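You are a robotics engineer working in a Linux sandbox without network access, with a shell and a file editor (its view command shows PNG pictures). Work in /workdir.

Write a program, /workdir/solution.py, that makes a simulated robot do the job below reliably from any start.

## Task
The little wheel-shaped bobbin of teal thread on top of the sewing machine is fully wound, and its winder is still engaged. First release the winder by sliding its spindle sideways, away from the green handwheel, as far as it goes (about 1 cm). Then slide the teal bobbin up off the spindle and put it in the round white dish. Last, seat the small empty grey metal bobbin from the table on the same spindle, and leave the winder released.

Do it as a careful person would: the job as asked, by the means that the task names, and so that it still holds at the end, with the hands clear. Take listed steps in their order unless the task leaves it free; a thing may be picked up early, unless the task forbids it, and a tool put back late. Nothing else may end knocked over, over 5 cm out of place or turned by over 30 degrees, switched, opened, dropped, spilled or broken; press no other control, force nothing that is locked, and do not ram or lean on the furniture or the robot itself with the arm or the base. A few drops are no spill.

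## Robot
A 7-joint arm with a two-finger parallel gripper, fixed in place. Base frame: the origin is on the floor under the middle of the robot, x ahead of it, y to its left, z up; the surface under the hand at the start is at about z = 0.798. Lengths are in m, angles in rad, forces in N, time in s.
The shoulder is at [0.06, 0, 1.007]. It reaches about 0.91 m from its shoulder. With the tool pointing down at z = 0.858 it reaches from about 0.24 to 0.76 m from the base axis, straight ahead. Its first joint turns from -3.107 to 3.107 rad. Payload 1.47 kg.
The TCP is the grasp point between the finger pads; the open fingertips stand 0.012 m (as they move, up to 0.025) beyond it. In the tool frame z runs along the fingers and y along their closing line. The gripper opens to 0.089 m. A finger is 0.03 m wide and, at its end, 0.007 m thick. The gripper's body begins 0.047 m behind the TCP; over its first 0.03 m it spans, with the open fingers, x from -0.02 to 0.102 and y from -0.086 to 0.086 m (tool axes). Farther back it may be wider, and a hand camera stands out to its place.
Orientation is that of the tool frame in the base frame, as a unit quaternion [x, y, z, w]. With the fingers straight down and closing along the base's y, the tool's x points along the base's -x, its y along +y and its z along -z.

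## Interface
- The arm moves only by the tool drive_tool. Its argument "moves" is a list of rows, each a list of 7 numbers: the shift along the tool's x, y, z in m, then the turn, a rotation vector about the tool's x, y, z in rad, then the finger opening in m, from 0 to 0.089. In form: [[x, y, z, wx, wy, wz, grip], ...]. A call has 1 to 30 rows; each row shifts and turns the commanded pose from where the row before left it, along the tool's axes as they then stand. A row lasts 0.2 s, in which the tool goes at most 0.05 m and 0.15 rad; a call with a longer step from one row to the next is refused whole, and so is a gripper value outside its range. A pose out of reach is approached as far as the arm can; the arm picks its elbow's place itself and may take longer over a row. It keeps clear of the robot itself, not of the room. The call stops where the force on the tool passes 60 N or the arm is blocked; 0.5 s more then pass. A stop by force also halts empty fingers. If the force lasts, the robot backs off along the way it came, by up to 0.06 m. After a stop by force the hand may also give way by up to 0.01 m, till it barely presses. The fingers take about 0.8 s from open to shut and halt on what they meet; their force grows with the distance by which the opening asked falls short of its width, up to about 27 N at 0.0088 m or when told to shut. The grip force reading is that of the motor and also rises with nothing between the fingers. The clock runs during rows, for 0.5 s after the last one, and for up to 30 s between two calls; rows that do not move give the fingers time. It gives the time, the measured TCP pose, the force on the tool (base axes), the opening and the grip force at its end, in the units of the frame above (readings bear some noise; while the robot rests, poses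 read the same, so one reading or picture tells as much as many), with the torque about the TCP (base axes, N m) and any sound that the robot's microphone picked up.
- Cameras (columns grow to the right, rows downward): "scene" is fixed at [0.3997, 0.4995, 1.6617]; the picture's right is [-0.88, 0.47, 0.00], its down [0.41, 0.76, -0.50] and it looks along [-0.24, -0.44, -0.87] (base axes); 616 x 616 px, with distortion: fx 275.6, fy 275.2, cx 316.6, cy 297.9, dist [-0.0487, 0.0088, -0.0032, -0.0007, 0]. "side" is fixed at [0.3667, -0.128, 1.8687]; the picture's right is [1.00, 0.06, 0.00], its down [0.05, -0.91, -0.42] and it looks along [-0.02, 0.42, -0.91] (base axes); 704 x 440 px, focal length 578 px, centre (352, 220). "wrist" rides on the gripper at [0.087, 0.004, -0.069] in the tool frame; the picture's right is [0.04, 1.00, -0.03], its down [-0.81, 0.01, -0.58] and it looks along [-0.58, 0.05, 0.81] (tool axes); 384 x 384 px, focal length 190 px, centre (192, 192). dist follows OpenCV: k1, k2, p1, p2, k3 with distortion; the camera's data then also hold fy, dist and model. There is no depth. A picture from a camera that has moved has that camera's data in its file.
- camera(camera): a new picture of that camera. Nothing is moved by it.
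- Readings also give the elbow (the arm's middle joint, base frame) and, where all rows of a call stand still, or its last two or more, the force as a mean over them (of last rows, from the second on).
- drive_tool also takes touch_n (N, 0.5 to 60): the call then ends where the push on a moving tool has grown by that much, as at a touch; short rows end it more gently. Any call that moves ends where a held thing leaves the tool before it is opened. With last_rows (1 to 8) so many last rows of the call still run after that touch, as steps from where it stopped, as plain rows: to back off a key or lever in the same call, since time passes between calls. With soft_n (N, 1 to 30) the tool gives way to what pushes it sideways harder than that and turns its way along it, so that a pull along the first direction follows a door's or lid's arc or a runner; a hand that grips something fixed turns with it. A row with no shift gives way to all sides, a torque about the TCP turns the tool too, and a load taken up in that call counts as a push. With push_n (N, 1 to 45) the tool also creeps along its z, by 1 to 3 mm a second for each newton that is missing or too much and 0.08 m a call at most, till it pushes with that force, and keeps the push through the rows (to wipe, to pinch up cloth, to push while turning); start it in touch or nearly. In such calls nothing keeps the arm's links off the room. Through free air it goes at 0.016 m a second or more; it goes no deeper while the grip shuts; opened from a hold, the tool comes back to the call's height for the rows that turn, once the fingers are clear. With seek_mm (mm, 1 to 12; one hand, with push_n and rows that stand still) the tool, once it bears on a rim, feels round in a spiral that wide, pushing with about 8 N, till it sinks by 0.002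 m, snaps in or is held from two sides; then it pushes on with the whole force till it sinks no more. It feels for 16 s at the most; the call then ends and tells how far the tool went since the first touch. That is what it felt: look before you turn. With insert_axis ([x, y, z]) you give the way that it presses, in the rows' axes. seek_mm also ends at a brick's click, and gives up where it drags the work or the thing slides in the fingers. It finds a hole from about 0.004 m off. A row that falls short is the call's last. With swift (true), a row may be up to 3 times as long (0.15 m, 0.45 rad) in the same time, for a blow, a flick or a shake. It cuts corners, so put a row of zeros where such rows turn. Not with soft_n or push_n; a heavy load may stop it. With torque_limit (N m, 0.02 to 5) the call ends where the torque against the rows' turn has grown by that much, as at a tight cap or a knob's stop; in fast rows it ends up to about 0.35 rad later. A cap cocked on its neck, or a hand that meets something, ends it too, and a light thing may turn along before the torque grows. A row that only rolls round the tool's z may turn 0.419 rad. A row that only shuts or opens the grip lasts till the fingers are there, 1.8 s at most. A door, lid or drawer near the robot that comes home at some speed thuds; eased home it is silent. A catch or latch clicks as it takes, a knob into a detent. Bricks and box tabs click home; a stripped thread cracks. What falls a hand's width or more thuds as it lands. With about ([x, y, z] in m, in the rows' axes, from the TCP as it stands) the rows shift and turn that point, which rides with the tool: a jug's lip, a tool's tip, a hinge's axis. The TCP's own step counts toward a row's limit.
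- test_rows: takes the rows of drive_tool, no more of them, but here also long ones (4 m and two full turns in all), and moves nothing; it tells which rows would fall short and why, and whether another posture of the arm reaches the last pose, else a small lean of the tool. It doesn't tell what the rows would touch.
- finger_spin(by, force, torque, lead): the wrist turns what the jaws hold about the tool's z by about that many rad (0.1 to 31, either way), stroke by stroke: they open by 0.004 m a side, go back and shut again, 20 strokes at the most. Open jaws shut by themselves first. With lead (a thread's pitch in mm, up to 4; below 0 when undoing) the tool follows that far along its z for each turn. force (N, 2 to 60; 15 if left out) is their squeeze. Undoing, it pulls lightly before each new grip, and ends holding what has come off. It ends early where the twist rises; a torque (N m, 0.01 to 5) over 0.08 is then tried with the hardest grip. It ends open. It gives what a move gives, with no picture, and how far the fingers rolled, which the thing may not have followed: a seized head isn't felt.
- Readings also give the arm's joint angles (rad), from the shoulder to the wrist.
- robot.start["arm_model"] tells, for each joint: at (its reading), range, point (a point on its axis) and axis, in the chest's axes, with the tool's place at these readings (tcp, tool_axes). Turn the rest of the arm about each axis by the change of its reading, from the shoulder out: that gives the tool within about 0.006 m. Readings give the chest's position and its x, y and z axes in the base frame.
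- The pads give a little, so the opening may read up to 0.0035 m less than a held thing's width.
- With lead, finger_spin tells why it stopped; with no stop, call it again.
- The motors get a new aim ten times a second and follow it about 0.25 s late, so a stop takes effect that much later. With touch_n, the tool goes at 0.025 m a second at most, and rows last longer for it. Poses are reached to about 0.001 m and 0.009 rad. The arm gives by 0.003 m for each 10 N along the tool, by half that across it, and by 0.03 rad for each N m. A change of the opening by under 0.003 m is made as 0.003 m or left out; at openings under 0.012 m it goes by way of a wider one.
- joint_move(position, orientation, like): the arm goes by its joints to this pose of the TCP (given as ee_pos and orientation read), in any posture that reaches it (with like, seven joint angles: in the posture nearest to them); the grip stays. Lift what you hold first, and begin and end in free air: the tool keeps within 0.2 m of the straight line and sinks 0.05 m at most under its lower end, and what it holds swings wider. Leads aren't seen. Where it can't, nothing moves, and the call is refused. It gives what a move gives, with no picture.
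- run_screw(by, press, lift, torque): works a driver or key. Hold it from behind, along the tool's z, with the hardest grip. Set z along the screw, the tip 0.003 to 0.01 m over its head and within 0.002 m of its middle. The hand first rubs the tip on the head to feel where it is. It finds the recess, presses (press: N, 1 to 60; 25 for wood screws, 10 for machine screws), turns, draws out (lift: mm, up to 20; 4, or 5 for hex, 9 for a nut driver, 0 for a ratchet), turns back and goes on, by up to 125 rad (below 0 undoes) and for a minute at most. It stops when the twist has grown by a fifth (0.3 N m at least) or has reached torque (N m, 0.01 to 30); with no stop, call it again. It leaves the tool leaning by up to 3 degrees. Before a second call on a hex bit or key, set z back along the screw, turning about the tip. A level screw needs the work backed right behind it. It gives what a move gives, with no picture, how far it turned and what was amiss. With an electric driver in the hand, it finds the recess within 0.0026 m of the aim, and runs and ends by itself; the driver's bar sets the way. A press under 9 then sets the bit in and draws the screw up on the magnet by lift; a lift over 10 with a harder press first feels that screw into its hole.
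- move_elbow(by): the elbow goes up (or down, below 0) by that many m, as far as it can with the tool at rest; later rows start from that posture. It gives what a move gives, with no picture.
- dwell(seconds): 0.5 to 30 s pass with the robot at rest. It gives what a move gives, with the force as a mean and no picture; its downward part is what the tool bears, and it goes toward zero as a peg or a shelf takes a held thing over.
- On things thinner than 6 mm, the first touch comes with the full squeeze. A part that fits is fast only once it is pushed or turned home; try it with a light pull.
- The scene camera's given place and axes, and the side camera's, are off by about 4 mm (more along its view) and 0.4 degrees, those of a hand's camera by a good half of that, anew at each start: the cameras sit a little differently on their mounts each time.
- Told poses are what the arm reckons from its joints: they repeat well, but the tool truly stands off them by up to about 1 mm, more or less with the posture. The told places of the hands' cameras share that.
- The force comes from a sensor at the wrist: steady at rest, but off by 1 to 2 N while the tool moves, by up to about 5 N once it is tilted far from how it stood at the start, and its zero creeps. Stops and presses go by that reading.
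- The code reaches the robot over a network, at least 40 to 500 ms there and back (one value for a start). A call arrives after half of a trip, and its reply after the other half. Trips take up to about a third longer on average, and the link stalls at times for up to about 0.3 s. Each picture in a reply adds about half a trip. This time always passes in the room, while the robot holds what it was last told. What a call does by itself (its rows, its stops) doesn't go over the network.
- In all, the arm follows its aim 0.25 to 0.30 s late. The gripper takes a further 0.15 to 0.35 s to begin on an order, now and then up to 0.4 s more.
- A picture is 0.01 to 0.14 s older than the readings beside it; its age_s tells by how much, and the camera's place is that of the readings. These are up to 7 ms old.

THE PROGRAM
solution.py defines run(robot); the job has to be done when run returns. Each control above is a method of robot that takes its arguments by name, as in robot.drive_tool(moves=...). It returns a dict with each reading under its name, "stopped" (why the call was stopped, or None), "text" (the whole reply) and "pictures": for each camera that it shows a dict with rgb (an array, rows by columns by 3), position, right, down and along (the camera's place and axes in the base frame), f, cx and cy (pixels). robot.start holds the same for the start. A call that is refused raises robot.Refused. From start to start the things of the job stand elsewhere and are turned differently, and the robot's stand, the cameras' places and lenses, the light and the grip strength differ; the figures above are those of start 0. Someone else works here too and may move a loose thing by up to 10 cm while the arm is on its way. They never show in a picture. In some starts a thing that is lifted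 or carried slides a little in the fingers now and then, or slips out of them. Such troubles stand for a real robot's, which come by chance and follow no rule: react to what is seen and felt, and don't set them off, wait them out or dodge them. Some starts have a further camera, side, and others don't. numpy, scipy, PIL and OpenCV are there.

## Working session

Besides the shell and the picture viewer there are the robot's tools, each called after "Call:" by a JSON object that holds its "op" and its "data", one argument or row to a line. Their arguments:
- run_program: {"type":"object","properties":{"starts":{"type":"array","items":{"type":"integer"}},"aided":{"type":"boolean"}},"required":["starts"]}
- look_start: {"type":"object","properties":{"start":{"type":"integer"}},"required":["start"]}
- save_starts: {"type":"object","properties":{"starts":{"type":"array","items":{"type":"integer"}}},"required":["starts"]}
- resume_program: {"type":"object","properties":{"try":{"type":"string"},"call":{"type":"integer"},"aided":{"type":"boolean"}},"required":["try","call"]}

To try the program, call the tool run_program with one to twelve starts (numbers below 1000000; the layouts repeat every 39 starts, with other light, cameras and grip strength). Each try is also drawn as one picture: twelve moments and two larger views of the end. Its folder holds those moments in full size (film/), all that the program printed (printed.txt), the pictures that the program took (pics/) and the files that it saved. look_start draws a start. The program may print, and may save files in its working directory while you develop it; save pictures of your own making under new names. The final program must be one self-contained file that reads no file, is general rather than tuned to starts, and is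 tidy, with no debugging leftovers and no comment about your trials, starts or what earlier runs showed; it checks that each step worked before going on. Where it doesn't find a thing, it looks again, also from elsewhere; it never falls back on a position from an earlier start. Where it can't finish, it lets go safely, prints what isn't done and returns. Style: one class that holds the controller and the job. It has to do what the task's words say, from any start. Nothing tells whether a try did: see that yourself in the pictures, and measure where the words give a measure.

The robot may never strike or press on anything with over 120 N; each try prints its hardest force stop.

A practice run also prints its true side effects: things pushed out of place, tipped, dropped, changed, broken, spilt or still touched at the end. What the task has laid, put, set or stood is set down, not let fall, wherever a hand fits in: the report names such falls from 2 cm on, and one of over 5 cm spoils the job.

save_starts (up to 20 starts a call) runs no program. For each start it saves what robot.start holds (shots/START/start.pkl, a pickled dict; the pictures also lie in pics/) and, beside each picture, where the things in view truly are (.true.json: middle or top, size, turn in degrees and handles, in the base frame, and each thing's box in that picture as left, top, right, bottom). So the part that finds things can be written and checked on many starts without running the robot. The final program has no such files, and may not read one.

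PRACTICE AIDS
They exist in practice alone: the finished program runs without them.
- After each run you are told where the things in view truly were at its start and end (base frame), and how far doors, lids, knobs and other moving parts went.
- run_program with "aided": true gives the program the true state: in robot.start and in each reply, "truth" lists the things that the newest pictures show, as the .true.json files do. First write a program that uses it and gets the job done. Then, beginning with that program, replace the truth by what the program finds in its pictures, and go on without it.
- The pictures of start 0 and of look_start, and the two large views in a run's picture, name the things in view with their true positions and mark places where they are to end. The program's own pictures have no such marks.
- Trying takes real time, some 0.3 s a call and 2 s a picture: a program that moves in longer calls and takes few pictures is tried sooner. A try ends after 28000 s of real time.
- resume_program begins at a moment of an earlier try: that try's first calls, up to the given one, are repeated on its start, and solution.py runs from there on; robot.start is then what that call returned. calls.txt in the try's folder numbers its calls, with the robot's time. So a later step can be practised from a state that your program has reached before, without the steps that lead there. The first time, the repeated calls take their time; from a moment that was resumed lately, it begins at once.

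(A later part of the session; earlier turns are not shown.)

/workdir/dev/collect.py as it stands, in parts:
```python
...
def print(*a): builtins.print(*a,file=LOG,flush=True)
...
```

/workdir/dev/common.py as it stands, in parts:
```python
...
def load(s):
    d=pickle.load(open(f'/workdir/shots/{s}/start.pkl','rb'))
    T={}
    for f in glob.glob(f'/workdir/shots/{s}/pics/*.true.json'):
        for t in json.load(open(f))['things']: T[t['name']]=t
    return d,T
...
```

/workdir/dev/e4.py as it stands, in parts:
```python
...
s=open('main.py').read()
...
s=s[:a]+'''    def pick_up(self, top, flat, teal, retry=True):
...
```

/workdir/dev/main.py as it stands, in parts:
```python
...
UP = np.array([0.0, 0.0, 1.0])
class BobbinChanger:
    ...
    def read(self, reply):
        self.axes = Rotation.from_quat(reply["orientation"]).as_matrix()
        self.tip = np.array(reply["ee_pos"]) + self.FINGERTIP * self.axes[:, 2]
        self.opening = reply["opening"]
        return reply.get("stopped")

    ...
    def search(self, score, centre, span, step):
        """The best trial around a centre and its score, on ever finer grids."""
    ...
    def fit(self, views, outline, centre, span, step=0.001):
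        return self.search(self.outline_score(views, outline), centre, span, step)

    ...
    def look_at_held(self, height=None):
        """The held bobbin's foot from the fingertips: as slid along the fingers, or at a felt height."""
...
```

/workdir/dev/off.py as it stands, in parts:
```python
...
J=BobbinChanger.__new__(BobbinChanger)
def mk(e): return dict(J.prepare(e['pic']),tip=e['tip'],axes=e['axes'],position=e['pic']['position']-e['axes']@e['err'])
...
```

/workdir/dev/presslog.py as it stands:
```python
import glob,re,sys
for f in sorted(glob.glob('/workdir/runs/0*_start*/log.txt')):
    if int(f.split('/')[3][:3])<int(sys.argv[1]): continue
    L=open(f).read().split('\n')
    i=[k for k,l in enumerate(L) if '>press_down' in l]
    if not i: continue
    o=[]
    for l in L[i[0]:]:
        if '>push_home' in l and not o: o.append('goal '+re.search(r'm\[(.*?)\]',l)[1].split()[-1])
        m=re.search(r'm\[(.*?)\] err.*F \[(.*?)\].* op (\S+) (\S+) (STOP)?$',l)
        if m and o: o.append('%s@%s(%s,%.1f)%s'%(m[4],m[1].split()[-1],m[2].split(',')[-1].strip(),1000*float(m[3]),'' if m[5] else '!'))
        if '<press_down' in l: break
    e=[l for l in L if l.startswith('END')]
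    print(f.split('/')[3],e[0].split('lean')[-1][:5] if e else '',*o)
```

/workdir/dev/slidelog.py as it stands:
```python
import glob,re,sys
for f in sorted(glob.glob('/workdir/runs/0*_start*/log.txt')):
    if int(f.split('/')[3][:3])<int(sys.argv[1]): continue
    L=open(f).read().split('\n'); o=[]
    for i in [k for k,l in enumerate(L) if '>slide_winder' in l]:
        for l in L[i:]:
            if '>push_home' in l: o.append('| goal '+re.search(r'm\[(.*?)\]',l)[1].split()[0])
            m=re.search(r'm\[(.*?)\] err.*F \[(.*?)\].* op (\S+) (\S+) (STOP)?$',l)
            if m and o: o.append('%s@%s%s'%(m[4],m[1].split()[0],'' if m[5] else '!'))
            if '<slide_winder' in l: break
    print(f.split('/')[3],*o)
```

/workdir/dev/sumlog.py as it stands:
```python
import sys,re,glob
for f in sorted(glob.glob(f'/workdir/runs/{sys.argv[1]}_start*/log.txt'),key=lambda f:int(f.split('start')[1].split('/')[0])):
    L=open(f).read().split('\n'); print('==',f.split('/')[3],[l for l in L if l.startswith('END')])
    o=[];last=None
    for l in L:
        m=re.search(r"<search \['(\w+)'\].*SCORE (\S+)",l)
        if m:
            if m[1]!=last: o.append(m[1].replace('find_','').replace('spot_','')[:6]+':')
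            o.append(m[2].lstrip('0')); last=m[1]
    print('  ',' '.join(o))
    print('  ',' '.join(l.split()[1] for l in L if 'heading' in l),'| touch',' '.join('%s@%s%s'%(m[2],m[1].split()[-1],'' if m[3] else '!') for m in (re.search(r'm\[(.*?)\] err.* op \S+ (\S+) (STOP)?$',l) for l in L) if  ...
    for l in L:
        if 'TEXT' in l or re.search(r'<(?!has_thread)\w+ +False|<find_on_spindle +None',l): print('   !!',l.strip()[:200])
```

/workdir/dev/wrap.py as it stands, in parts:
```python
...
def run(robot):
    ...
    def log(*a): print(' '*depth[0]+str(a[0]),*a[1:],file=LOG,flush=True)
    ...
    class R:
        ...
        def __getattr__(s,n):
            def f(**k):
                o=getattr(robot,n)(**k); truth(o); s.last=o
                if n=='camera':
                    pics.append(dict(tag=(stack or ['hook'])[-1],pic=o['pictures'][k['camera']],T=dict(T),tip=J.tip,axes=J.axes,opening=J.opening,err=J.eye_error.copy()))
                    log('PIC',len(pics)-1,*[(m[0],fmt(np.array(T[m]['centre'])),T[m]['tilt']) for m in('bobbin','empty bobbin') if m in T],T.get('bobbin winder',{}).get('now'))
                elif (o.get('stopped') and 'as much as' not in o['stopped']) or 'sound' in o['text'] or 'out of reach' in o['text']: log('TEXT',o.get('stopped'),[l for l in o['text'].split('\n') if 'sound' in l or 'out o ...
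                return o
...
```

```bash
cd /workdir/dev && python3 presslog.py 25; python3 slidelog.py 25; python3 sumlog.py 025 | cut -c1-420; cat /workdir/runs/025*/printed.txt
```

```text
025_start24  0.0 goal 12.6 10@12.(0.7,10.8) 16@11.9(0.8,10.8)
025_start25  0.0 goal 11.8 10@11.1(0.6,10.0) 16@11.1(-0.3,10.0)
025_start26  0.0 goal 10.4 10@11.2(0.9,9.9) 16@11.2(0.6,9.9)
025_start39  0.0 goal 11.6 10@24.7(0.2,10.5) 16@23.4(0.9,10.5) 30@18.7(1.3,10.5) 40@11.4(2.6,10.5)
025_start46  0.0 goal 10.9 10@25.8(-0.1,10.9) 16@23.6(0.6,10.5) 30@21.4(0.6,10.9) 40@11.6(2.8,10.5)
025_start49  0.0 goal 12.1 10@23.2(0.3,10.4) 16@21.(1.1,10.4) 30@11.3(1.3,10.4)
025_start50  0.0 goal 12.8 10@12.3(0.8,9.9) 16@12.3(1.1,9.9)
025_start51  0.0 goal 12.7 10@11.7(1.0,10.1) 16@11.6(0.6,10.1)
025_start52  0.0 goal 12.3 10@21.6(0.7,10.5) 16@12.1(0.8,10.5) 30@12.1(0.6,10.5)
025_start61  0.22 goal 13.7 10@23.7(1.4,10.5) 16@22.5(2.2,10.5) 30@19.(2.1,10.9) 40@14.7(2.6,4.7)
025_start24 | goal -12.2 6@-12.6 9@-12.5 | goal -14.5 6@-15.3 9@-15.4
025_start25 | goal -11.9 6@-11.5 9@-11.5 | goal -13.7 6@-13.4 9@-13.4
025_start26 | goal -12.8 6@-12.5 9@-12.6 | goal -15. 6@-14.9 9@-15.
025_start39 | goal -12.8 6@-12.7 9@-12.9 | goal -15.1 6@-15.2 9@-15.4
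025_start46 | goal -12.8 6@-0.9 9@-12.5 18@-12.8 | goal -15. 6@-15.2 9@-15.4
025_start49 | goal -11.8 6@-11.4 9@-11.6 | goal -13.7 6@-14. 9@-14.3
025_start50 | goal -12.7 6@-12.8 9@-12.7 | goal -14.7 6@-15. 9@-15.2
025_start51 | goal -12.9 6@-12.9 9@-13. | goal -15.5 6@-15.2 9@-15.4
025_start52 | goal -14.2 6@-4.1 9@-13.7 18@-13.9 | goal -16.2 6@-15.9 9@-16.1
025_start61 | goal -12.6 6@-12.4 9@-12.4 | goal -15. 6@-16. 9@-16.7
== 025_start24 ['END t 244.2 cpu 6 lean 0.0']
   machin: 1.82 2.04 on_spi: .62 .54 calibr: 3.80 on_spi: .52 disc: .51 dish: .58 .51 .46 .54 .54 bobbin: .52 .49 close_: .45 .55 pick_u: .52 .50 disc: .51 look_a: .65 .60 .61 .62 .60 .61 disc: .52
   0.0/0.00/18 0.0/0.00/37 | touch 3@6.7! 6@6.8 9@6.9 8@30.4! 6@-216.1! 6@-248.9! 2.5@-267.1 6@-221.5! 6@-247.9! 2.5@-274.4 3@15.6 4@16.4! 3@13.3 4@13.3! 3@13.3 4@13.4! 3@13.7 4@13.4! 3@13.5 4@13.6! 3@12.3 4@13.4 10@0.3 10@12. 16@11.9 6@14. 9@13.7 | [' [ -2.6  -0.1 -10.6]', ' [ -2.6  -0.1 -12.4]', ' [ -3.1  -0.5 -14.2]', ' [ -0.2   0.2 -17.3]', ' [ -0.1   0.3 -17.2]', ' [  0.2  -0.3 -17.2]', ' [ -0.2  -0.1 -17. ]']  
== 025_start25 ['END t 204.2 cpu 6 lean 0.0']
   machin: 2.13 2.07 on_spi: .66 .57 calibr: 4.42 on_spi: .53 disc: .48 dish: .60 .62 .45 .45 .63 bobbin: .52 .50 close_: .60 .59 pick_u: .51 .52 disc: .47 look_a: .68 .63 disc: .49
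   0.0/0.00/18 -0.9/0.00/19 | touch 3@4.1! 6@3.7 9@3.7 8@27.3! 6@-216.9! 6@-252.5! 2.5@-267.3 6@-224.1! 6@-250.3! 2.5@-274.8 3@13.9 4@15.4! 3@13.5 4@15.5 10@-0.1 10@11.1 16@11.1 6@12.1 9@12.1 | [' [ -0.3  -0.  -10.8]', ' [-0.3  0.3 -9.8]', ' [  2.3  -0.1 -14.4]']  ('b', 'm[ -51.5 -226.3 -262. ]', 0) ('e', 'm[-11.   -0.1   6. ]', 0) 0.0
== 025_start26 ['END t 227.3 cpu 7 lean 0.0']
   machin: 2.00 1.74 on_spi: .59 .56 calibr: 3.23 on_spi: .54 disc: .47 dish: .57 .58 .41 .50 .57 bobbin: .50 .48 close_: .56 .03 bobbin: .41 close_: .57 .57 pick_u: .61 .65 disc: .47 look_a: .67 disc: .49
   0.0/0.00/18 -1.5/0.00/20 -0.7/0.00/23 | touch 3@4.2! 6@3.4 9@3.5 8@27.2! 6@-216.3! 6@-252.2! 2.5@-268.1 6@-224.7! 6@-224.1! 6@-250.9! 2.5@-275.4 3@8. 4@8. 10@-0.1 10@11.2 16@11.2 6@12.3 9@12.3 | [' [ -0.2   0.1 -10.5]', ' [ -0.2  -0.3 -11.5]']  ('b', 'm[ -54.9 -236.2 -263. ]', 0) ('e', 'm[-11.4   0.1   5. ]', 0) 0.0
== 025_start39 ['END t 204.1 cpu 6 lean 0.0']
   machin: 2.13 2.07 on_spi: .52 .55 calibr: 3.90 on_spi: .50 disc: .48 dish: .59 .63 .45 .50 .65 bobbin: .48 .49 close_: .46 .57 pick_u: .51 .46 disc: .48 look_a: .62 disc: .49
   0.0/0.00/18 -0.1/0.00/17 | touch 3@5.! 6@5. 9@4.5 8@4.5 6@-216.1! 6@-251.7! 2.5@-267.1 6@-224.! 6@-247.3! 2.5@-275.1 3@14.3 4@14.3 10@13.8 10@24.7 16@23.4 30@18.7 40@11.4 6@12. 9@12.1 | [' [ -1.9  -0.2 -11. ]', ' [ -1.9  -0.7 -11.5]']  ('b', 'm[  36.  -225.6 -262. ]', 0) ('e', 'm[-12.1   1.2   5. ]', 0) 0.0
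== 025_start46 ['END t 248.9 cpu 7 lean 0.0']
   machin: 2.10 2.09 on_spi: .62 .54 calibr: 4.37 on_spi: .49 disc: .50 dish: .51 .54 .42 .58 .53 bobbin: .47 .55 close_: .37 .52 pick_u: .02 bobbin: .41 close_: .43 .58 pick_u: .56 .55 disc: .48 look_a: .64 disc: .47
   0.0/0.00/18 0.0/0.00/31 1.2/0.00/25 | touch 3@3.8! 6@3.8 9@3.7 18@3.2 8@3.2 6@-219.2! 6@-251.8! 2.5@-267.3 6@-223.6! 6@-251.1! 2.5@-274.8 6@-223.6! 6@-251.5! 2.5@-274.8 3@14.9 4@14.9 10@14.8 10@25.8 16@23.6 30@21.4 40@11.6 6@11.6 9@11.6 | [' None', ' [ -0.8  -0.2 -10.8]', ' [ -0.8   0.3 -10.6]']  ('b', 'm[-114.4 -210.9 -262. ]', 0) ('e', 'm[-11.3  -0.2   6. ]', 0) 0.0
   !! <pick_up  False held None
== 025_start49 ['END t 179.1 cpu 6 lean 0.0']
   machin: 1.70 1.88 on_spi: .52 .52 calibr: 3.84 on_spi: .50 disc: .49 dish: .60 .66 .45 .44 .64 bobbin: .49 .36 close_: .53 .57 pick_u: .46 .52 disc: .48 look_a: .65 disc: .49
   0.0/0.00/18 0.4/0.00/14 | touch 3@3.7! 6@3.3 9@3.3 8@3.8 6@-215.2! 6@-251.7! 2.5@-267.2 6@-222.4! 6@-250.4! 2.5@-275.1 3@15.5 4@16.4 10@12.2 10@23.2 16@21. 30@11.3 6@12.5 9@12.5 | [' [ -0.8  -0.1 -10.6]', ' [ -0.8   0.  -11.3]']  ('b', 'm[  -7.3 -268.1 -262. ]', 0) ('e', 'm[-11.3  -0.1   5. ]', 0) 0.0
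== 025_start50 ['END t 213.7 cpu 7 lean 0.0']
   machin: 1.79 2.11 on_spi: .64 .58 calibr: 5.57 on_spi: .53 disc: .51 dish: .58 .63 .50 .54 .62 bobbin: .52 .53 close_: .48 .56 pick_u: .55 .54 bobbin: .55 close_: .47 .56 pick_u: .56 .55 disc: .48 look_a: .70 disc: .53
   0.0/0.00/18 -0.3/0.00/21 -0.3/0.00/21 | touch 3@4.1! 6@3.7 9@3.7 8@27.8! 6@-214.9! 6@-250.9! 2.5@-267.3 6@-223.5! 6@-246.8! 2.5@-274.1 6@-222.3! 6@-249.7! 2.5@-274. 3@15.3 4@17.6 10@1.3 10@12.3 16@12.3 6@13.5 9@13.5 | [' thing left the tool; the commanded pose is now the measured one []', ' [ -1.5   0.2 -11. ]', ' [ -1.7  -0.  -10.9]', ' [ -1.7   0.4 -11. ]']  ('b', 'm[-117.2 -243.2 -262. ]', 0) ('e', 'm[-12.   -0
   !! TEXT stopped in row 4: the held thing left the tool; the commanded pose is now the measured one []
== 025_start51 ['END t 207.9 cpu 6 lean 0.0']
   machin: 1.78 2.11 on_spi: .58 .57 calibr: 5.04 on_spi: .51 disc: .46 dish: .59 .58 .41 .54 .59 bobbin: .52 .56 close_: .47 .50 pick_u: .55 .54 disc: .46 look_a: .67 disc: .50
   0.0/0.00/18 0.0/0.00/24 | touch 3@6.4! 6@6.2 9@6.2 8@29.5! 6@-215.5! 6@-251.5! 2.5@-267.6 6@-222.! 6@-249.3! 2.5@-274.6 3@15.7 4@17. 10@1. 10@11.7 16@11.6 6@12.7 9@12.7 | [' [ -0.3  -0.1 -10.7]', ' [ -0.3  -0.4 -10.7]']  ('b', 'm[ -49.6 -255.6 -262. ]', 0) ('e', 'm[-12.   -0.6   6. ]', 0) 0.0
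== 025_start52 ['END t 191.0 cpu 6 lean 0.0']
   machin: 1.72 1.91 on_spi: .53 .52 calibr: 4.18 on_spi: .46 disc: .40 dish: .62 .68 .54 .43 .67 bobbin: .52 .46 close_: .43 .47 pick_u: .51 .54 disc: .40 look_a: .63 disc: .45
   0.0/0.00/18 -0.6/0.00/21 | touch 3@7.! 6@7.1 9@7.4 18@7.1 8@7.2 6@-214.8! 6@-251.1! 2.5@-266.4 6@-222.4! 6@-249.! 2.5@-274.5 3@15.9 4@17.6 10@10.7 10@21.6 16@12.1 30@12.1 6@13.1 9@13. | [' [ -1.4   0.  -10.5]', ' [ -1.4  -0.2 -11. ]']  ('b', 'm[ -73.1 -257.4 -261. ]', 0) ('e', 'm[-12.8  -0.    6. ]', 0) 0.0
== 025_start61 ['END t 192.1 cpu 6 lean 0.22']
   machin: 1.43 2.07 on_spi: .56 .60 calibr: 7.18 on_spi: .58 disc: .49 dish: .60 .46 .53 .52 .54 bobbin: .53 .44 close_: .49 .47 pick_u: .48 .33 disc: .46 look_a: .41 disc: .56
   0.0/0.22/16 0.0/0.22/25 | touch 3@4.7! 6@3.9 9@3.9 8@29.! 6@-216.2! 6@-252.3! 2.5@-263.7 6@-224.6! 6@-248.4! 2.5@-271.3 3@17.8 4@17.9 10@15.8 10@23.7 16@22.5 30@19. 40@14.7 6@15.6 9@16.1 | [' [ 1.  -0.3 -8.2]', ' [ 1.  -0.9 -7.6]']  ('b', 'm[ -80.4 -215.3 -262. ]', 0) ('e', 'm[-12.  -0.   6.]', 3) 0.0
```

```bash
cd /workdir/dev && grep -n "" ../runs/025_start24/log.txt | sed -n 1,60p | cut -c1-170; echo ...; sed -n '/>pick_up/,$p' ../runs/025_start24/log.txt | cut -c1-150
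```

```text
1:>release_winder
2: >find_machine
3:  jaws 0.036 0.0356 [0.0, -0.2, 0.0]
4:  <search ['find_machine'] [ 515.6  316.8 -766.7] SCORE 1.82
5:  >set_machine [ 515.6  316.8 1073. ] -0.7667
6:  <set_machine  None
7:  >swing m[ -88.1 -102.6  210.1] 0.8041 0.432
8:  <swing  None
9:  PIC 0 ('b', 'm[ 0.  0. 13.]', 7) ('e', 'm[ 155.3 -163.  -268. ]', 0) 0.012
10:  <search ['find_machine'] [ 510.   320.1 -797.8] SCORE 2.04
11:  >set_machine m[-2.9 -1.4  8. ] -0.7978
12:  <set_machine  None
13: <find_machine  None
14: >find_on_spindle
15:  jaws 0.036 0.0356 [-0.5, 0.7, -0.4]
16:  drive t=9 m[ -3.2 -51.7  95.9] err [-0.1 -0.3 -0.1] F [0.1, 0.0, 0.3] q4 1.169 op 0.0356  
17:  PIC 1 ('b', 'm[ 0.  0. 13.]', 7) ('e', 'm[ 155.3 -163.  -268. ]', 0) 0.012
18:  <search ['find_on_spindle'] m[-5.1 -1.9 16. ] SCORE 0.62
19:  drive t=11 m[ -6.5 -46.5  45.6] err [-1.1  0.5 -0.4] F [0.0, 0.0, -0.1] q4 1.386 op 0.0356  
20:  PIC 2 ('b', 'm[ 0.  0. 13.]', 7) ('e', 'm[ 155.3 -163.  -268. ]', 0) 0.012
21:  <search ['find_on_spindle'] m[-4.8 -0.8 21.6] SCORE 0.54
22:  drive t=13 m[-4.4 -0.9 44.1] err [ 0.4 -0.1  0.5] F [0.2, 0.0, 0.4] q4 1.136 op 0.0356  
23:  PIC 3 ('b', 'm[ 0.  0. 13.]', 7) ('e', 'm[ 155.3 -163.  -268. ]', 0) 0.012
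24:  >calibrate .
25:   <search ['calibrate'] [-1.2 -4.1 -1.7] SCORE 3.80
26:  <calibrate  None
27:  <search ['find_on_spindle'] m[-0.7  0.6 20.7] SCORE 0.52
28:  <has_thread ['find_on_spindle'] True
29: <find_on_spindle  m[-0.7  0.6 20.7]
30: >grip_on_spindle m[-0.7  0.6 20.7]
31:  drive t=17 m[-0.7  0.7 28. ] err [ 0.   0.1 -0.7] F [0.1, 0.0, 0.1] q4 1.203 op 0.0356  
32:  drive t=23 m[-0.2  0.8  6.7] err [0.6 0.2 0. ] F [0.0, -0.1, 0.0] q4 1.292 op 0.0356 3 
33:  jaws 0 0.0205 [-0.1, -0.2, 0.0]
34: <grip_on_spindle  None
35: >slide_winder 0.012
36:  >push_home m[-12.2   0.9   6.7] [-698.3  715.8   -0. ] .
37:   drive t=30 m[-12.6   1.    6.8] err [12.6  0.1  0.1] F [0.8, -0.4, 0.5] q4 1.306 op 0.0205 6 STOP
38:   drive t=32 m[-12.5   1.    6.9] err [16.1 -0.   0.1] F [0.7, -1.3, 0.5] q4 1.307 op 0.0205 9 STOP
39:  <push_home  True
40: <slide_winder  None
41:<release_winder  None
42:>store_teal_bobbin
43: >pull_off
44:  drive t=39 m[-13.3   1.   30.4] err [-0.8  0.1 -0.5] F [0.1, -0.2, 0.0] q4 1.199 op 0.0205 8 
45:  drive t=40 m[-12.1   1.   36.1] err [0.3 0.  0.2] F [0.3, -0.2, -0.3] q4 1.173 op 0.0205  
46: <pull_off  None
47: >find_disc .
48:  drive t=42 m[-23.1 -28.9  36.2] err [-0.4  0.1 -0.5] F [0.3, -0.1, -0.5] q4 1.349 op 0.0205  
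49:  PIC 4 ('b', 'm[-22.4 -29.9  43. ]', 1) ('e', 'm[ 155.3 -163.  -268. ]', 0) 0.0
50:  drive t=43 m[ 23.3 -24.8  36.6] err [ 0.9 -0.5 -0.1] F [0.6, -0.5, -0.5] q4 1.286 op 0.0205  
51:  PIC 5 ('b', 'm[ 23.5 -26.   44. ]', 0) ('e', 'm[ 155.3 -163.  -268. ]', 0) 0.0
52:  drive t=45 m[-13.3   1.2  39.5] err [-0.8  0.3  0.8] F [-0.1, -0.2, 0.2] q4 1.159 op 0.02  
53:  PIC 6 ('b', 'm[-13.4   0.6  46. ]', 0) ('e', 'm[ 155.3 -163.  -268. ]', 0) 0.0
54:  <search ['find_disc'] m[-12.    0.6   1.8] SCORE 0.51
55: <find_disc  m[-12.    0.6   1.8]
56: >find_dish
57:  >survey -0.05 -0.22 0.16
58:   drive t=46 m[-13.    1.1  76.7] err [ 0.3 -0.2 -0.1] F [-0.1, -0.1, 0.1] q4 0.918 op 0.02  
59:   drive t=49 m[   3.7 -248.    76.2] err [-0.1 -0.2 -0.6] F [0.0, 0.1, -0.3] q4 2.086 op 0.02  
60:   drive t=50 m[   3.6 -247.7   57.4] err [-0.3  0.1 -0.2] F [-0.5, 0.0, -0.1] q4 2.154 op 0.02  
...
  >pick_up m[ 155.4 -162.3 -261.5] True False
   drive t=118 m[ 155.8 -161.9 -274.4] err [0.4 0.4 9.1] F [-0.2, 0.1, 0.5] q4 2.276 op 0.0361 2.5 STOP
   drive t=119 m[ 155.9 -161.7 -274.3] err [ 0.1  0.2 -0.6] F [0.0, 0.0, 0.4] q4 2.288 op 0.0361  
   PIC 18 ('b', 'm[ -71.9 -232.4 -261. ]', 0) ('e', 'm[ 155.3 -163.  -268. ]', 0) 0.0
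   <search ['pick_up'] m[ 154.3 -163.8 -262.8] SCORE 0.52
   <has_thread ['pick_up'] False
   jaws 0 0.0205 [-0.2, -0.1, 0.0]
   PIC 19 ('b', 'm[ -71.9 -232.4 -261. ]', 0) ('e', 'm[ 155.3 -163.  -268. ]', 0) 0.0
   <search ['pick_up'] m[ 154.1 -163.8 -262.8] SCORE 0.50
   drive t=123 m[ 155.7 -162.  -244.1] err [ 0.1 -0.3 -0.7] F [0.0, -0.1, 0.0] q4 2.255 op 0.0205  
  <pick_up  True held [ -2.6  -0.1 -10.6]
 <fetch  None
 >thread_on_spindle
  drive t=126 m[ 155.7 -163.8   77. ] err [ 0.1 -1.8  0.2] F [0.1, 0.3, -0.2] q4 1.485 op 0.02  
  drive t=128 m[-12.3 -28.1  77.7] err [-0.2  1.2  0.9] F [0.0, 0.0, -0.6] q4 1.141 op 0.02  
  drive t=129 m[-12.  -29.4  41.8] err [ 0.2 -0.   0. ] F [-0.1, -0.2, 0.0] q4 1.332 op 0.02  
  >find_disc .
   drive t=130 m[-21.1 -29.5  36. ] err [ 1.  -0.1  0.2] F [0.0, -0.1, 0.0] q4 1.351 op 0.02  
   PIC 20 ('b', 'm[ -71.9 -232.4 -261. ]', 0) ('e', 'm[-21.7 -30.6  43. ]', 1) 0.0
   drive t=132 m[ 22.  -24.3  35.5] err [-0.9  0.3 -0.3] F [-0.1, -0.1, 0.4] q4 1.279 op 0.02  
   PIC 21 ('b', 'm[ -71.9 -232.4 -261. ]', 0) ('e', 'm[ 22.1 -26.   42. ]', 1) 0.0
   drive t=133 m[-12.    0.5  37.8] err [ 0.  -0.1  0. ] F [0.5, -0.4, 0.2] q4 1.176 op 0.02  
   PIC 22 ('b', 'm[ -71.9 -232.4 -261. ]', 0) ('e', 'm[-12.   -0.8  44. ]', 0) 0.0
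   <search ['find_disc'] m[-12.2   0.2   0.9] SCORE 0.51
  <find_disc  m[-12.2   0.2   0.9]
  >look_at_held
   PIC 23 ('b', 'm[ -71.9 -232.4 -261. ]', 0) ('e', 'm[-12.   -0.8  45. ]', 0) 0.0
   <search ['look_at_held'] [ -2.6  -0.1 -12.4] SCORE 0.65
  <look_at_held  [-2.  -1.7  0.7] held [ -2.6  -0.1 -12.4]
  drive t=136 m[-11.5   2.5  24.6] err [ 0.5 -0.3  0.4] F [0.0, -0.3, -0.1] q4 1.21 op 0.02  
  drive t=138 m[-12.2   2.5  24.5] err [-0.5 -0.1  0.1] F [0.0, -0.2, -0.3] q4 1.23 op 0.02  
  drive t=141 m[-12.4   2.5  15.6] err [-0.4 -0.3 15.4] F [-0.8, -0.6, 0.2] q4 1.251 op 0.02 3 STOP
  drive t=144 m[-11.7  -4.4  16.4] err [0.8 0.  0.8] F [0.1, -0.1, -0.2] q4 1.293 op 0.02 4 
  >look_at_held 1.096
   PIC 24 ('b', 'm[ -71.9 -232.4 -261. ]', 0) ('e', 'm[-12.  -5.  26.]', 0) 0.0
   <search ['look_at_held'] m[-12.2  -7.5  30.6] SCORE 0.60
  <look_at_held  [-2.6 -1.8  2.5] held [ -3.1  -0.5 -14.2]
  drive t=145 m[-12.   -4.4  23.8] err [-0.3  0.1 -0.6] F [0.0, -0.1, -0.4] q4 1.274 op 0.02  
  drive t=147 m[-12.    3.2  22.7] err [-0.4 -0.   0.3] F [-0.2, -0.2, -0.4] q4 1.223 op 0.02  
  drive t=151 m[-11.8   3.3  13.3] err [-0.2  0.1 14.9] F [-0.2, -0.4, 0.3] q4 1.264 op 0.02 3 STOP
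  drive t=153 m[-11.8  -3.6  13.3] err [0.1 0.1 0. ] F [0.2, -0.2, -0.1] q4 1.3 op 0.02 4 
  >look_at_held 1.096
   PIC 25 ('b', 'm[ -71.9 -232.4 -261. ]', 0) ('e', 'm[-11.3  -4.3  23. ]', 1) 0.0
   <search ['look_at_held'] m[-11.5  -3.7  30.6] SCORE 0.61
  <look_at_held  [ 0.1 -0.3  5.6] held [ -0.2   0.2 -17.3]
  drive t=154 m[-11.8  -3.6  20.8] err [ 0.   0.  -0.5] F [0.2, -0.3, -0.5] q4 1.267 op 0.02  
  drive t=156 m[-11.9   2.3  19.7] err [ 0.6 -0.1  0.4] F [0.2, -0.2, -0.2] q4 1.243 op 0.02  
  drive t=158 m[-13.    2.   19.6] err [-0.8 -0.3  0.1] F [0.1, -0.2, -0.2] q4 1.244 op 0.02  
  drive t=159 m[-11.9   2.2  19.4] err [ 0.8  0.1 -0.1] F [0.0, -0.3, -0.3] q4 1.241 op 0.02  
  drive t=160 m[-12.7   1.9  19.6] err [-0.5 -0.4  0.3] F [0.0, -0.3, -0.4] q4 1.241 op 0.02  
  drive t=162 m[-12.6   1.9  19.6] err [-0.1 -0.2  0.1] F [0.0, -0.3, -0.4] q4 1.244 op 0.02  
  drive t=164 m[-12.7   2.8  13.3] err [-0.3  0.4 18. ] F [-0.1, -0.7, 0.0] q4 1.267 op 0.02 3 STOP
  drive t=167 m[-12.4  -4.6  13.4] err [ 0.4 -0.4  0.1] F [-0.1, -0.2, -0.3] q4 1.307 op 0.02 4 
  >look_at_held 1.096
   PIC 26 ('b', 'm[ -71.9 -232.4 -261. ]', 0) ('e', 'm[-12.  -5.  23.]', 1) 0.0
   <search ['look_at_held'] m[-12.   -4.7  30.6] SCORE 0.62
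  <look_at_held  [ 0.2 -0.3  5.5] held [ -0.1   0.3 -17.2]
  drive t=168 m[-12.   -4.5  21.2] err [ 0.3  0.1 -0.2] F [-0.1, -0.4, -0.4] q4 1.276 op 0.02  
  drive t=170 m[-13.2  -2.2  19.6] err [-0.6 -0.4  0.2] F [0.2, -0.2, -0.2] q4 1.267 op 0.02  
  drive t=171 m[-13.   -2.2  19.7] err [-0.1 -0.2  0.2] F [0.1, 0.1, -0.2] q4 1.269 op 0.02  
  drive t=173 m[-12.6  -1.4  18.9] err [ 0.2  0.6 -0.6] F [-0.1, -0.2, -0.2] q4 1.269 op 0.02  
  drive t=174 m[-12.5  -1.3  19.2] err [0.1 0.3 0.1] F [0.1, -0.3, -0.2] q4 1.265 op 0.02  
  drive t=176 m[-12.5  -1.4  19.2] err [-0.   0.2 -0.1] F [0.0, -0.3, -0.3] q4 1.265 op 0.02  
  drive t=178 m[-12.4  -1.8  13.7] err [ 0.1 -0.  18.3] F [-0.2, -0.1, 0.4] q4 1.3 op 0.02 3 STOP
  drive t=181 m[-12.2  -9.3  13.4] err [ 0.3 -0.6 -0.3] F [0.1, 0.0, -0.1] q4 1.342 op 0.02 4 
  >look_at_held 1.096
   PIC 27 ('b', 'm[ -71.9 -232.4 -261. ]', 0) ('e', 'm[-11.9 -10.7  23. ]', 0) 0.0
   <search ['look_at_held'] m[-12.5  -9.2  30.6] SCORE 0.60
  <look_at_held  [-0.2  0.3  5.5] held [  0.2  -0.3 -17.2]
  drive t=182 m[-12.2  -8.9  21.4] err [-0.   0.5  0. ] F [0.0, -0.2, -0.4] q4 1.293 op 0.02  
  drive t=184 m[-9.9 -0.7 19.7] err [-0.1 -0.7  0.3] F [-0.1, -0.3, -0.3] q4 1.253 op 0.02  
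  drive t=186 m[-10.    0.4  19.8] err [-0.1  0.7  0.3] F [-0.2, -0.2, -0.3] q4 1.262 op 0.02  
  drive t=189 m[-10.1   0.   13.5] err [-0.3 -0.  18.1] F [-0.3, -0.2, 0.2] q4 1.29 op 0.02 3 STOP
  drive t=191 m[-9.9 -7.1 13.6] err [ 0.2 -0.2  0.1] F [0.0, -0.2, -0.3] q4 1.318 op 0.02 4 
  >look_at_held 1.096
   PIC 28 ('b', 'm[ -71.9 -232.4 -261. ]', 0) ('e', 'm[-9.8 -8.6 23. ]', 1) 0.0
   <search ['look_at_held'] m[-10.1  -7.2  30.6] SCORE 0.61
  <look_at_held  [-0.2  0.1  5.3] held [ -0.2  -0.1 -17. ]
  drive t=192 m[-10.   -7.1  21. ] err [-0.1  0.  -0.6] F [0.0, -0.4, -0.6] q4 1.285 op 0.02  
  drive t=194 m[-13.9   0.3  19.4] err [ 0.  -0.  -0.2] F [0.0, -0.2, -0.2] q4 1.265 op 0.02  
  drive t=197 m[-12.9   0.7  12.3] err [ 1.   0.4 16.7] F [0.3, -0.7, 0.1] q4 1.293 op 0.02 3 STOP
  drive t=199 m[-13.7  -1.   13.4] err [-0.8  5.3  1.1] F [0.0, -1.1, 2.0] q4 1.285 op 0.02 4 STOP
  drive t=201 m[-12.5   0.8  10.7] err [ 0.4  0.1 -1.6] F [2.0, -1.5, -2.0] q4 1.3 op 0.02  
  drive t=206 m[-12.3   1.2   0.3] err [ 0.6  0.5 18. ] F [1.9, -1.5, -0.2] q4 1.344 op 0.02 10 STOP
 <thread_on_spindle  True
 >press_down
  jaws 0.03 0.0299 [0.0, 0.0, -0.1]
  drive t=210 m[-12.5   0.8  35.9] err [-0.  -0.1  1.3] F [0.1, 0.0, -0.4] q4 1.171 op 0.0299  
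  jaws 0.0105 0.0108 [0.0, 0.1, -0.4]
  drive t=213 m[-12.3   0.7  32.7] err [ 0.2 -0.2  0.1] F [0.1, 0.2, -0.3] q4 1.19 op 0.0108  
  >push_home m[-12.5   0.9  12.6] [   -0.    -0. -1000.] .
   drive t=219 m[-11.7   0.7  12. ] err [ 0.6  0.1 16.4] F [-0.1, 0.0, 0.7] q4 1.302 op 0.0108 10 STOP
   drive t=223 m[-12.2   1.3  11.9] err [-0.5  0.6 22.9] F [-0.4, -0.3, 0.8] q4 1.292 op 0.0108 16 STOP
  <push_home  True
  drive t=224 m[-12.   1.  13.] err [ 0.3 -0.3 -0.4] F [0.0, 0.3, -0.4] q4 1.258 op 0.0108  
 <press_down  None
 >slide_winder 0.002541
  >push_home m[-14.5   1.1  13. ] [-698.3  715.8   -0. ] .
   drive t=227 m[-15.3   0.8  14. ] err [12.2 -0.2  1. ] F [1.5, -1.4, 1.7] q4 1.269 op 0.0112 6 STOP
   drive t=230 m[-15.4   1.1  13.7] err [15.9  0.3 -0.3] F [2.4, -1.9, 0.7] q4 1.276 op 0.0117 9 STOP
  <push_home  True
 <slide_winder  None
 drive t=232 m[-14.9   1.4  32.5] err [-1.5  0.3 -1.2] F [0.0, 0.3, -0.3] q4 1.183 op 0.0108  
 jaws 0.036 0.0361 [-0.1, 0.1, -0.5]
 >find_disc .
  drive t=235 m[-22.2 -30.1  34.7] err [ 0.2 -0.3 -0.2] F [0.0, 0.5, -0.9] q4 1.367 op 0.0361  
  PIC 29 ('b', 'm[ -71.9 -232.4 -261. ]', 0) ('e', 'm[-11.3  -0.1   6. ]', 0) 0.0
  drive t=236 m[ 21.9 -25.   36. ] err [-0.8  0.   1.1] F [-0.2, 0.1, -0.5] q4 1.292 op 0.0361  
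  PIC 30 ('b', 'm[ -71.9 -232.4 -261. ]', 0) ('e', 'm[-11.3  -0.1   6. ]', 0) 0.0
  drive t=238 m[-11.6  -0.1  35.5] err [ 0.6 -0.3 -1.4] F [-0.1, 0.2, -0.5] q4 1.182 op 0.0361  
  PIC 31 ('b', 'm[ -71.9 -232.4 -261. ]', 0) ('e', 'm[-11.3  -0.1   6. ]', 0) 0.0
  <search ['find_disc'] m[-12.2  -0.1   1. ] SCORE 0.52
 <find_disc  m[-12.2  -0.1   1. ]
<seat_empty_bobbin  None
>withdraw
 >put_down
 <put_down  None
 drive t=240 m[-11.6   0.7  77.8] err [-0.   0.8  1. ] F [0.2, 0.0, -0.1] q4 0.925 op 0.0361  
 drive t=242 m[  -0.9 -200.3   76.1] err [ 0.9 -0.9 -0.7] F [0.3, 0.0, -0.5] q4 1.812 op 0.0361  
 drive t=243 m[  -2.1 -198.8   77.9] err [-0.3  0.6  1.1] F [0.3, 0.3, -0.4] q4 1.808 op 0.0361  
 drive t=244 m[  -2.2 -199.2  178.2] err [-0.1 -0.5  0.3] F [0.1, 0.0, -0.3] q4 1.333 op 0.0361  
<withdraw  None
END t 244.2 cpu 6 lean 0.0
```

```bash
cd /workdir/dev && cat off.py; cat bias.py | head -40; cat > thr.py <<'E'
import glob,re,sys,numpy as np
np.set_printoptions(precision=1,suppress=True,floatmode='fixed',sign=' ')
def v(s): return np.array(s.split(),float)
E=[]
for f in sorted(glob.glob('/workdir/runs/0*_start*/log.txt')):
    if int(f.split('/')[3][:3])<int(sys.argv[1]): continue
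    L=open(f).read().split('\n')
    for i in [k for k,l in enumerate(L) if '>thread_on_spindle' in l]:
        tip=None;H=[];disc=held=None;n=0;first=None;ok='?'
        for l in L[i:]:
            m=re.search(r'drive t=\S+ m\[(.*?)\]',l)
            if m:
                tip=v(m[1])
                if re.search(r'op \S+ 3 ',l):
                    n+=1
                    if first is None: first=prev
                prev=tip
            m=re.search(r"PIC.*\('e', 'm\[(.*?)\]",l)
            if m and n==0: H.append(v(m[1])-tip)
            m=re.search(r'<find_disc +m\[(.*?)\]',l)
            if m: disc=v(m[1])
            m=re.search(r'<look_at_held.*held \[(.*?)\]',l)
            if m and held is None: held=v(m[1])
            if '<thread_on' in l: ok=l.split()[-1]; break
        if first is None or not H: continue
        lean=float([l for l in L if l.startswith('END')][0].split()[-1])
        hb=held[0]*np.cos(lean)+held[2]*np.sin(lean); H=np.mean(H,0)
        print(f.split('/')[3],'%.2f'%lean,'n',n,ok,'disc err',disc-[-12,0,0],'held err',np.array([held[1],hb,-held[2]])-H,'aim err',(first+H-[-12,0,0])[:2]); E.append(np.r_[disc-[-12,0,0],np.array([held[1],hb,-held[2]])-H,(first+H-[-12,0,0])[:2]])
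print(np.mean(E,0),np.std(E,0))
E
python3 thr.py 14
```

```text
import pickle,glob,re,numpy as np
from main import *
J=BobbinChanger.__new__(BobbinChanger)
def mk(e): return dict(J.prepare(e['pic']),tip=e['tip'],axes=e['axes'],position=e['pic']['position']-e['axes']@e['err'])
def runs(p):
    for f in sorted(glob.glob(f'/workdir/runs/{p}/log.pkl')): yield f.split('/')[3],pickle.load(open(f,'rb'))
np.set_printoptions(precision=2,suppress=True,linewidth=220)
import sys,re,glob,pickle,numpy as np
np.set_printoptions(precision=2,suppress=True,linewidth=220)
V=lambda s:np.array(s.split(),float); A=[]
for f in sorted(glob.glob(f'/workdir/runs/{sys.argv[1]}/log.txt')):
    t=open(f).read(); t=t[t.rfind('>thread_on'):]
    if '<look_at_held' not in t: continue
    disc=V(re.search(r'<find_disc +m\[(.*?)\]',t)[1])-[-12,0,0]; foot=V(re.search(r'held \[(.*?)\]',t[t.index('<look_at_held'):])[1])
    P=[e for e in pickle.load(open(f[:-3]+'pkl','rb'))]; i=int(re.search(r'>look_at_held\s+PIC (\d+)',t)[1])
    tr=np.mean([1000*e['axes'].T@(e['T']['empty bobbin']['centre']+np.array([0,0,.00585])-e['tip']) for e in P[i-2:i+1]],0)
    d=foot-tr; A.append([*disc,d[1],d[0],-d[2],disc[0]-d[1],disc[1]-d[0]]); print(f.split('/')[3],np.array(A[-1]))
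print(np.mean(A,0),np.std(A,0))
014_start15 0.00 n 1 True disc err [ 0.0  0.5  0.1] held err [-0.2 -0.2  6.5] aim err [-0.0  0.9]
014_start16 0.00 n 2 True disc err [-0.5 -0.1 -0.7] held err [-0.9 -1.4  5.6] aim err [ 0.5  1.3]
014_start17 0.12 n 1 True disc err [-1.7 -1.1 -1.7] held err [-1.6 -0.8  7.1] aim err [-0.4 -0.5]
014_start18 0.06 n 1 True disc err [ 0.4 -1.3  0.7] held err [ 0.5 -2.3  5.1] aim err [-0.6  1.1]
014_start19 0.04 n 1 True disc err [-1.1 -0.8 -1.4] held err [-0.8 -0.4  5.6] aim err [ 0.0 -0.4]
014_start20 0.00 n 1 True disc err [ 0.1  0.8 -0.1] held err [ 0.2 -0.8  5.7] aim err [ 0.1  2.1]
014_start21 0.02 n 1 True disc err [ 0.3 -0.1 -0.4] held err [ 0.3 -1.0  5.6] aim err [-0.1  1.0]
014_start23 0.00 n 1 True disc err [-0.1 -1.4 -0.3] held err [ 0.4 -2.1  5.5] aim err [-1.0  0.7]
019_start39 0.00 n 1 True disc err [-0.6  1.1 -0.1] held err [-0.6 -0.5  6.1] aim err [ 0.1  1.4]
019_start40 0.00 n 1 True disc err [ 0.7 -0.3 -1.4] held err [-0.2  0.0  5.1] aim err [ 0.4 -0.1]
019_start41 0.05 n 1 True disc err [-0.4  1.5  0.3] held err [-0.5  0.2  7.1] aim err [ 0.5  1.0]
019_start42 0.00 n 1 True disc err [-0.2  0.3 -0.8] held err [-0.4  0.7  6.5] aim err [ 0.2 -0.4]
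019_start43 0.00 n 1 True disc err [-0.8 -0.1 -0.7] held err [-0.8  0.8  6.2] aim err [-0.2 -0.9]
019_start44 0.00 n 1 True disc err [-0.2  0.5 -0.4] held err [ 0.4 -0.4  5.3] aim err [-0.2  1.0]
019_start45 0.00 n 2 True disc err [-0.3  1.1  2.6] held err [-0.5 -1.3  7.4] aim err [ 0.9  2.8]
019_start46 0.00 n 1 True disc err [-0.3 -0.3 -0.9] held err [-1.1  0.3  5.6] aim err [ 1.0 -0.9]
019_start47 0.00 n 2 True disc err [-0.3  0.6  0.6] held err [-0.4 -1.0  4.8] aim err [ 0.1  1.8]
019_start48 0.00 n 1 True disc err [-0.1  1.7 -0.1] held err [-0.0  0.3  5.3] aim err [-0.3  1.6]
020_start46 0.00 n 1 True disc err [-0.6 -0.5  0.1] held err [-0.7 -0.7  6.5] aim err [ 0.1  0.0]
021_start46 0.00 n 1 True disc err [-0.2 -0.3 -0.0] held err [-0.5 -0.2  5.3] aim err [ 0.3  0.6]
021_start57 0.04 n 1 True disc err [ 0.4 -0.6  1.3] held err [-0.3 -1.8  4.9] aim err [ 0.3  1.3]
022_start44 0.00 n 1 True disc err [-0.4  0.8 -0.8] held err [-0.2  0.3  5.2] aim err [-0.2  0.5]
022_start61 0.19 n 1 True disc err [-0.3 -0.3 -1.6] held err [-0.2  0.3  5.9] aim err [ 0.0 -0.8]
025_start24 0.00 n 6 True disc err [-0.2  0.2  0.9] held err [ 0.0 -1.2  5.7] aim err [-0.3  1.1]
025_start25 0.00 n 2 True disc err [ 1.2  0.1  0.1] held err [ 0.8 -1.1  4.1] aim err [ 0.5  1.1]
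025_start26 0.00 n 1 True disc err [-0.7 -0.9 -1.3] held err [-0.3 -0.9  5.4] aim err [-0.1 -0.2]
025_start39 0.00 n 1 True disc err [-0.8  1.2 -0.1] held err [-1.2 -0.8  5.9] aim err [ 0.6  1.6]
025_start46 0.00 n 1 True disc err [-0.3 -0.4 -0.8] held err [-0.2 -0.2  5.9] aim err [-0.4 -0.3]
025_start49 0.00 n 1 True disc err [ 1.0  0.8  0.4] held err [ 0.1 -0.3  6.0] aim err [ 1.2  1.3]
025_start50 0.00 n 1 True disc err [-0.3 -0.5  1.1] held err [-0.1 -0.9  6.6] aim err [-0.2  0.7]
025_start51 0.00 n 1 True disc err [-1.1  1.1  1.0] held err [-0.6 -0.4  5.8] aim err [-0.2  0.9]
025_start52 0.00 n 1 True disc err [-1.9  0.6  0.6] held err [-1.3 -0.9  6.1] aim err [-0.8  1.0]
025_start61 0.22 n 1 True disc err [-0.5 -0.1  0.2] held err [-0.6 -0.6  6.5] aim err [ 0.5  0.5]
[-0.3  0.1 -0.1 -0.3 -0.6  5.8  0.1  0.7] [ 0.6  0.8  0.9  0.5  0.7  0.7  0.5  0.9]
```

```bash
cd /workdir/dev && cat > t16.py <<'E'
from off import *
V=lambda s:np.array(s.split(),float); A=[]
for f in sorted(glob.glob('/workdir/runs/0*_start*/log.txt')):
    if int(f.split('/')[3][:3])<14: continue
    t=open(f).read(); k=t.rfind('>thread_on'); t0,t=t[:k],t[k:]
    if k<0 or '<look_at_held' not in t: continue
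    P=pickle.load(open(f[:-3]+'pkl','rb')); i=int(re.search(r'>look_at_held\s+PIC (\d+)',t)[1])
    w=[e['T']['bobbin winder'] for e in P if 'bobbin winder' in e['T']][0]; a=np.array(w['axis']); a/=np.linalg.norm(a); c=np.array(w['centre']); M=np.array([a,np.cross(UP,a),UP])
    held=V(re.search(r'held \[(.*?)\]',t[t.index('<look_at_held'):])[1])/1000
    j=[n for n in range(i) if P[n]['tag']=='pick_up'][-1]
    z=V(re.findall(r'm\[([^\]]*?)\] err[^\n]* 2\.5 STOP',t0)[-1])[2]/1000-0.0125*abs(P[j]['axes'][2,0])+0.275
    views=[mk(e) for e in P[i-3:i]]; true=c-0.012*a
    tr=np.mean([e['axes'].T@(e['T']['empty bobbin']['centre']+np.array([0,0,.00585])-e['tip']) for e in P[i-3:i]],0)
    he=M@(P[i]['axes']@(held-tr))
    d0,_=J.fit(views,J.DISC,true,(0.005,0.005,0.005)); d1,s1=J.fit(views,J.DISC,true+z*UP,(0.005,0.005,0)); d2,s2=J.fit(views[2:],J.DISC,true+z*UP,(0.005,0.005,0))
    A.append(1000*np.r_[z,(d0-true)[2],(M@(d0-true)-he)[:2],(M@(d1-true)-he)[:2],(M@(d2-true)-he)[:2],s1/1000]); print(f.split('/')[3],A[-1])
print(np.mean(A,0),np.std(A,0),sep='\n')
E
python3 t16.py
```

```text
014_start15 [0.69 0.11 0.21 0.76 0.19 1.07 0.29 0.69 0.47]
014_start16 [-0.8  -0.78  0.29  1.31  0.36  1.23  0.4   0.83  0.43]
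014_start17 [-0.03 -1.22 -0.19 -0.13 -0.52  0.46 -0.61  0.39  0.49]
014_start18 [-0.23  0.67 -0.16  1.11 -0.18  0.95  0.1   0.6   0.45]
014_start19 [ 0.49 -1.22 -0.29 -0.11 -0.1   0.61 -0.42  0.75  0.4 ]
014_start20 [-0.35 -0.22 -0.05  1.49 -0.13  1.41  0.03  1.26  0.46]
014_start21 [ 0.05 -0.33 -0.03  1.02  0.09  1.13  0.2   1.01  0.48]
014_start23 [ 0.65 -0.22 -0.42  0.93 -0.34  1.16 -0.18  1.31  0.52]
019_start39 [ 0.03  0.11 -0.01  1.74 -0.01  1.74  0.15  1.75  0.47]
019_start40 [-0.43 -1.44  0.88 -0.5   0.86 -0.02  0.85  0.13  0.43]
019_start41 [0.3  0.33 0.3  1.29 0.3  1.29 0.39 0.9  0.43]
019_start42 [ 0.05 -0.67  0.22 -0.26  0.22  0.05  0.46 -0.18  0.47]
019_start43 [ 0.95 -1.11 -0.22 -1.13  0.06 -0.22  0.22 -0.21  0.48]
019_start44 [-0.2  -0.67 -0.46  0.87 -0.58  1.2  -0.36  1.21  0.53]
019_start45 [0.56 2.56 0.26 2.28 0.17 1.42 0.31 0.63 0.44]
019_start46 [ 0.42 -0.67  0.66 -0.47  0.81  0.    0.65 -0.15  0.47]
019_start47 [-0.32  0.33  0.06  1.7  -0.06  1.32 -0.06  1.32  0.48]
019_start48 [-0.22 -0.11 -0.13  1.55 -0.13  1.39 -0.13  1.24  0.49]
020_start46 [ 0.27  0.33  0.06  0.35 -0.02  0.27 -0.17 -0.05  0.48]
021_start46 [ 0.22 -0.33  0.   -0.19  0.16 -0.03  0.23  0.05  0.49]
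021_start57 [-0.97  1.44  0.74  1.18  0.55  0.17  0.21 -0.11  0.47]
022_start44 [-0.22 -0.78 -0.22  0.48 -0.12  0.82 -0.23  0.93  0.52]
022_start61 [ 0.74 -1.22 -0.05 -0.5  -0.11  0.18 -0.08  0.51  0.46]
025_start24 [ 0.5   1.33 -0.09  1.59 -0.17  1.2  -0.32  1.04  0.51]
025_start25 [ 0.18  0.    0.42  1.35  0.43  1.23 -0.02  1.3   0.47]
025_start26 [-0.42 -1.   -0.47  0.35 -0.49  0.51 -0.51  0.66  0.47]
025_start39 [-0.1  -0.11  0.21  1.89  0.21  1.89  0.21  1.89  0.48]
025_start46 [ 0.16 -0.56 -0.14 -0.04 -0.14  0.28 -0.06  0.04  0.47]
025_start49 [-0.15  0.33  0.76  1.09  0.76  0.78  0.77  0.31  0.48]
025_start50 [ 0.98  0.78 -0.1   0.16 -0.19  0.24  0.04  0.33  0.48]
025_start51 [ 0.38  1.33 -0.5   1.51 -0.53  1.11 -0.34  0.81  0.45]
025_start52 [ 0.43  1.11 -0.77  1.87 -0.89  1.54 -0.83  1.07  0.4 ]
025_start61 [ 0.89 -0.22 -0.09  0.33  0.06  0.76 -0.29  0.57  0.46]
[ 0.14 -0.06  0.02  0.75  0.02  0.82  0.03  0.69  0.47]
[0.48 0.9  0.38 0.85 0.39 0.57 0.38 0.55 0.03]
```

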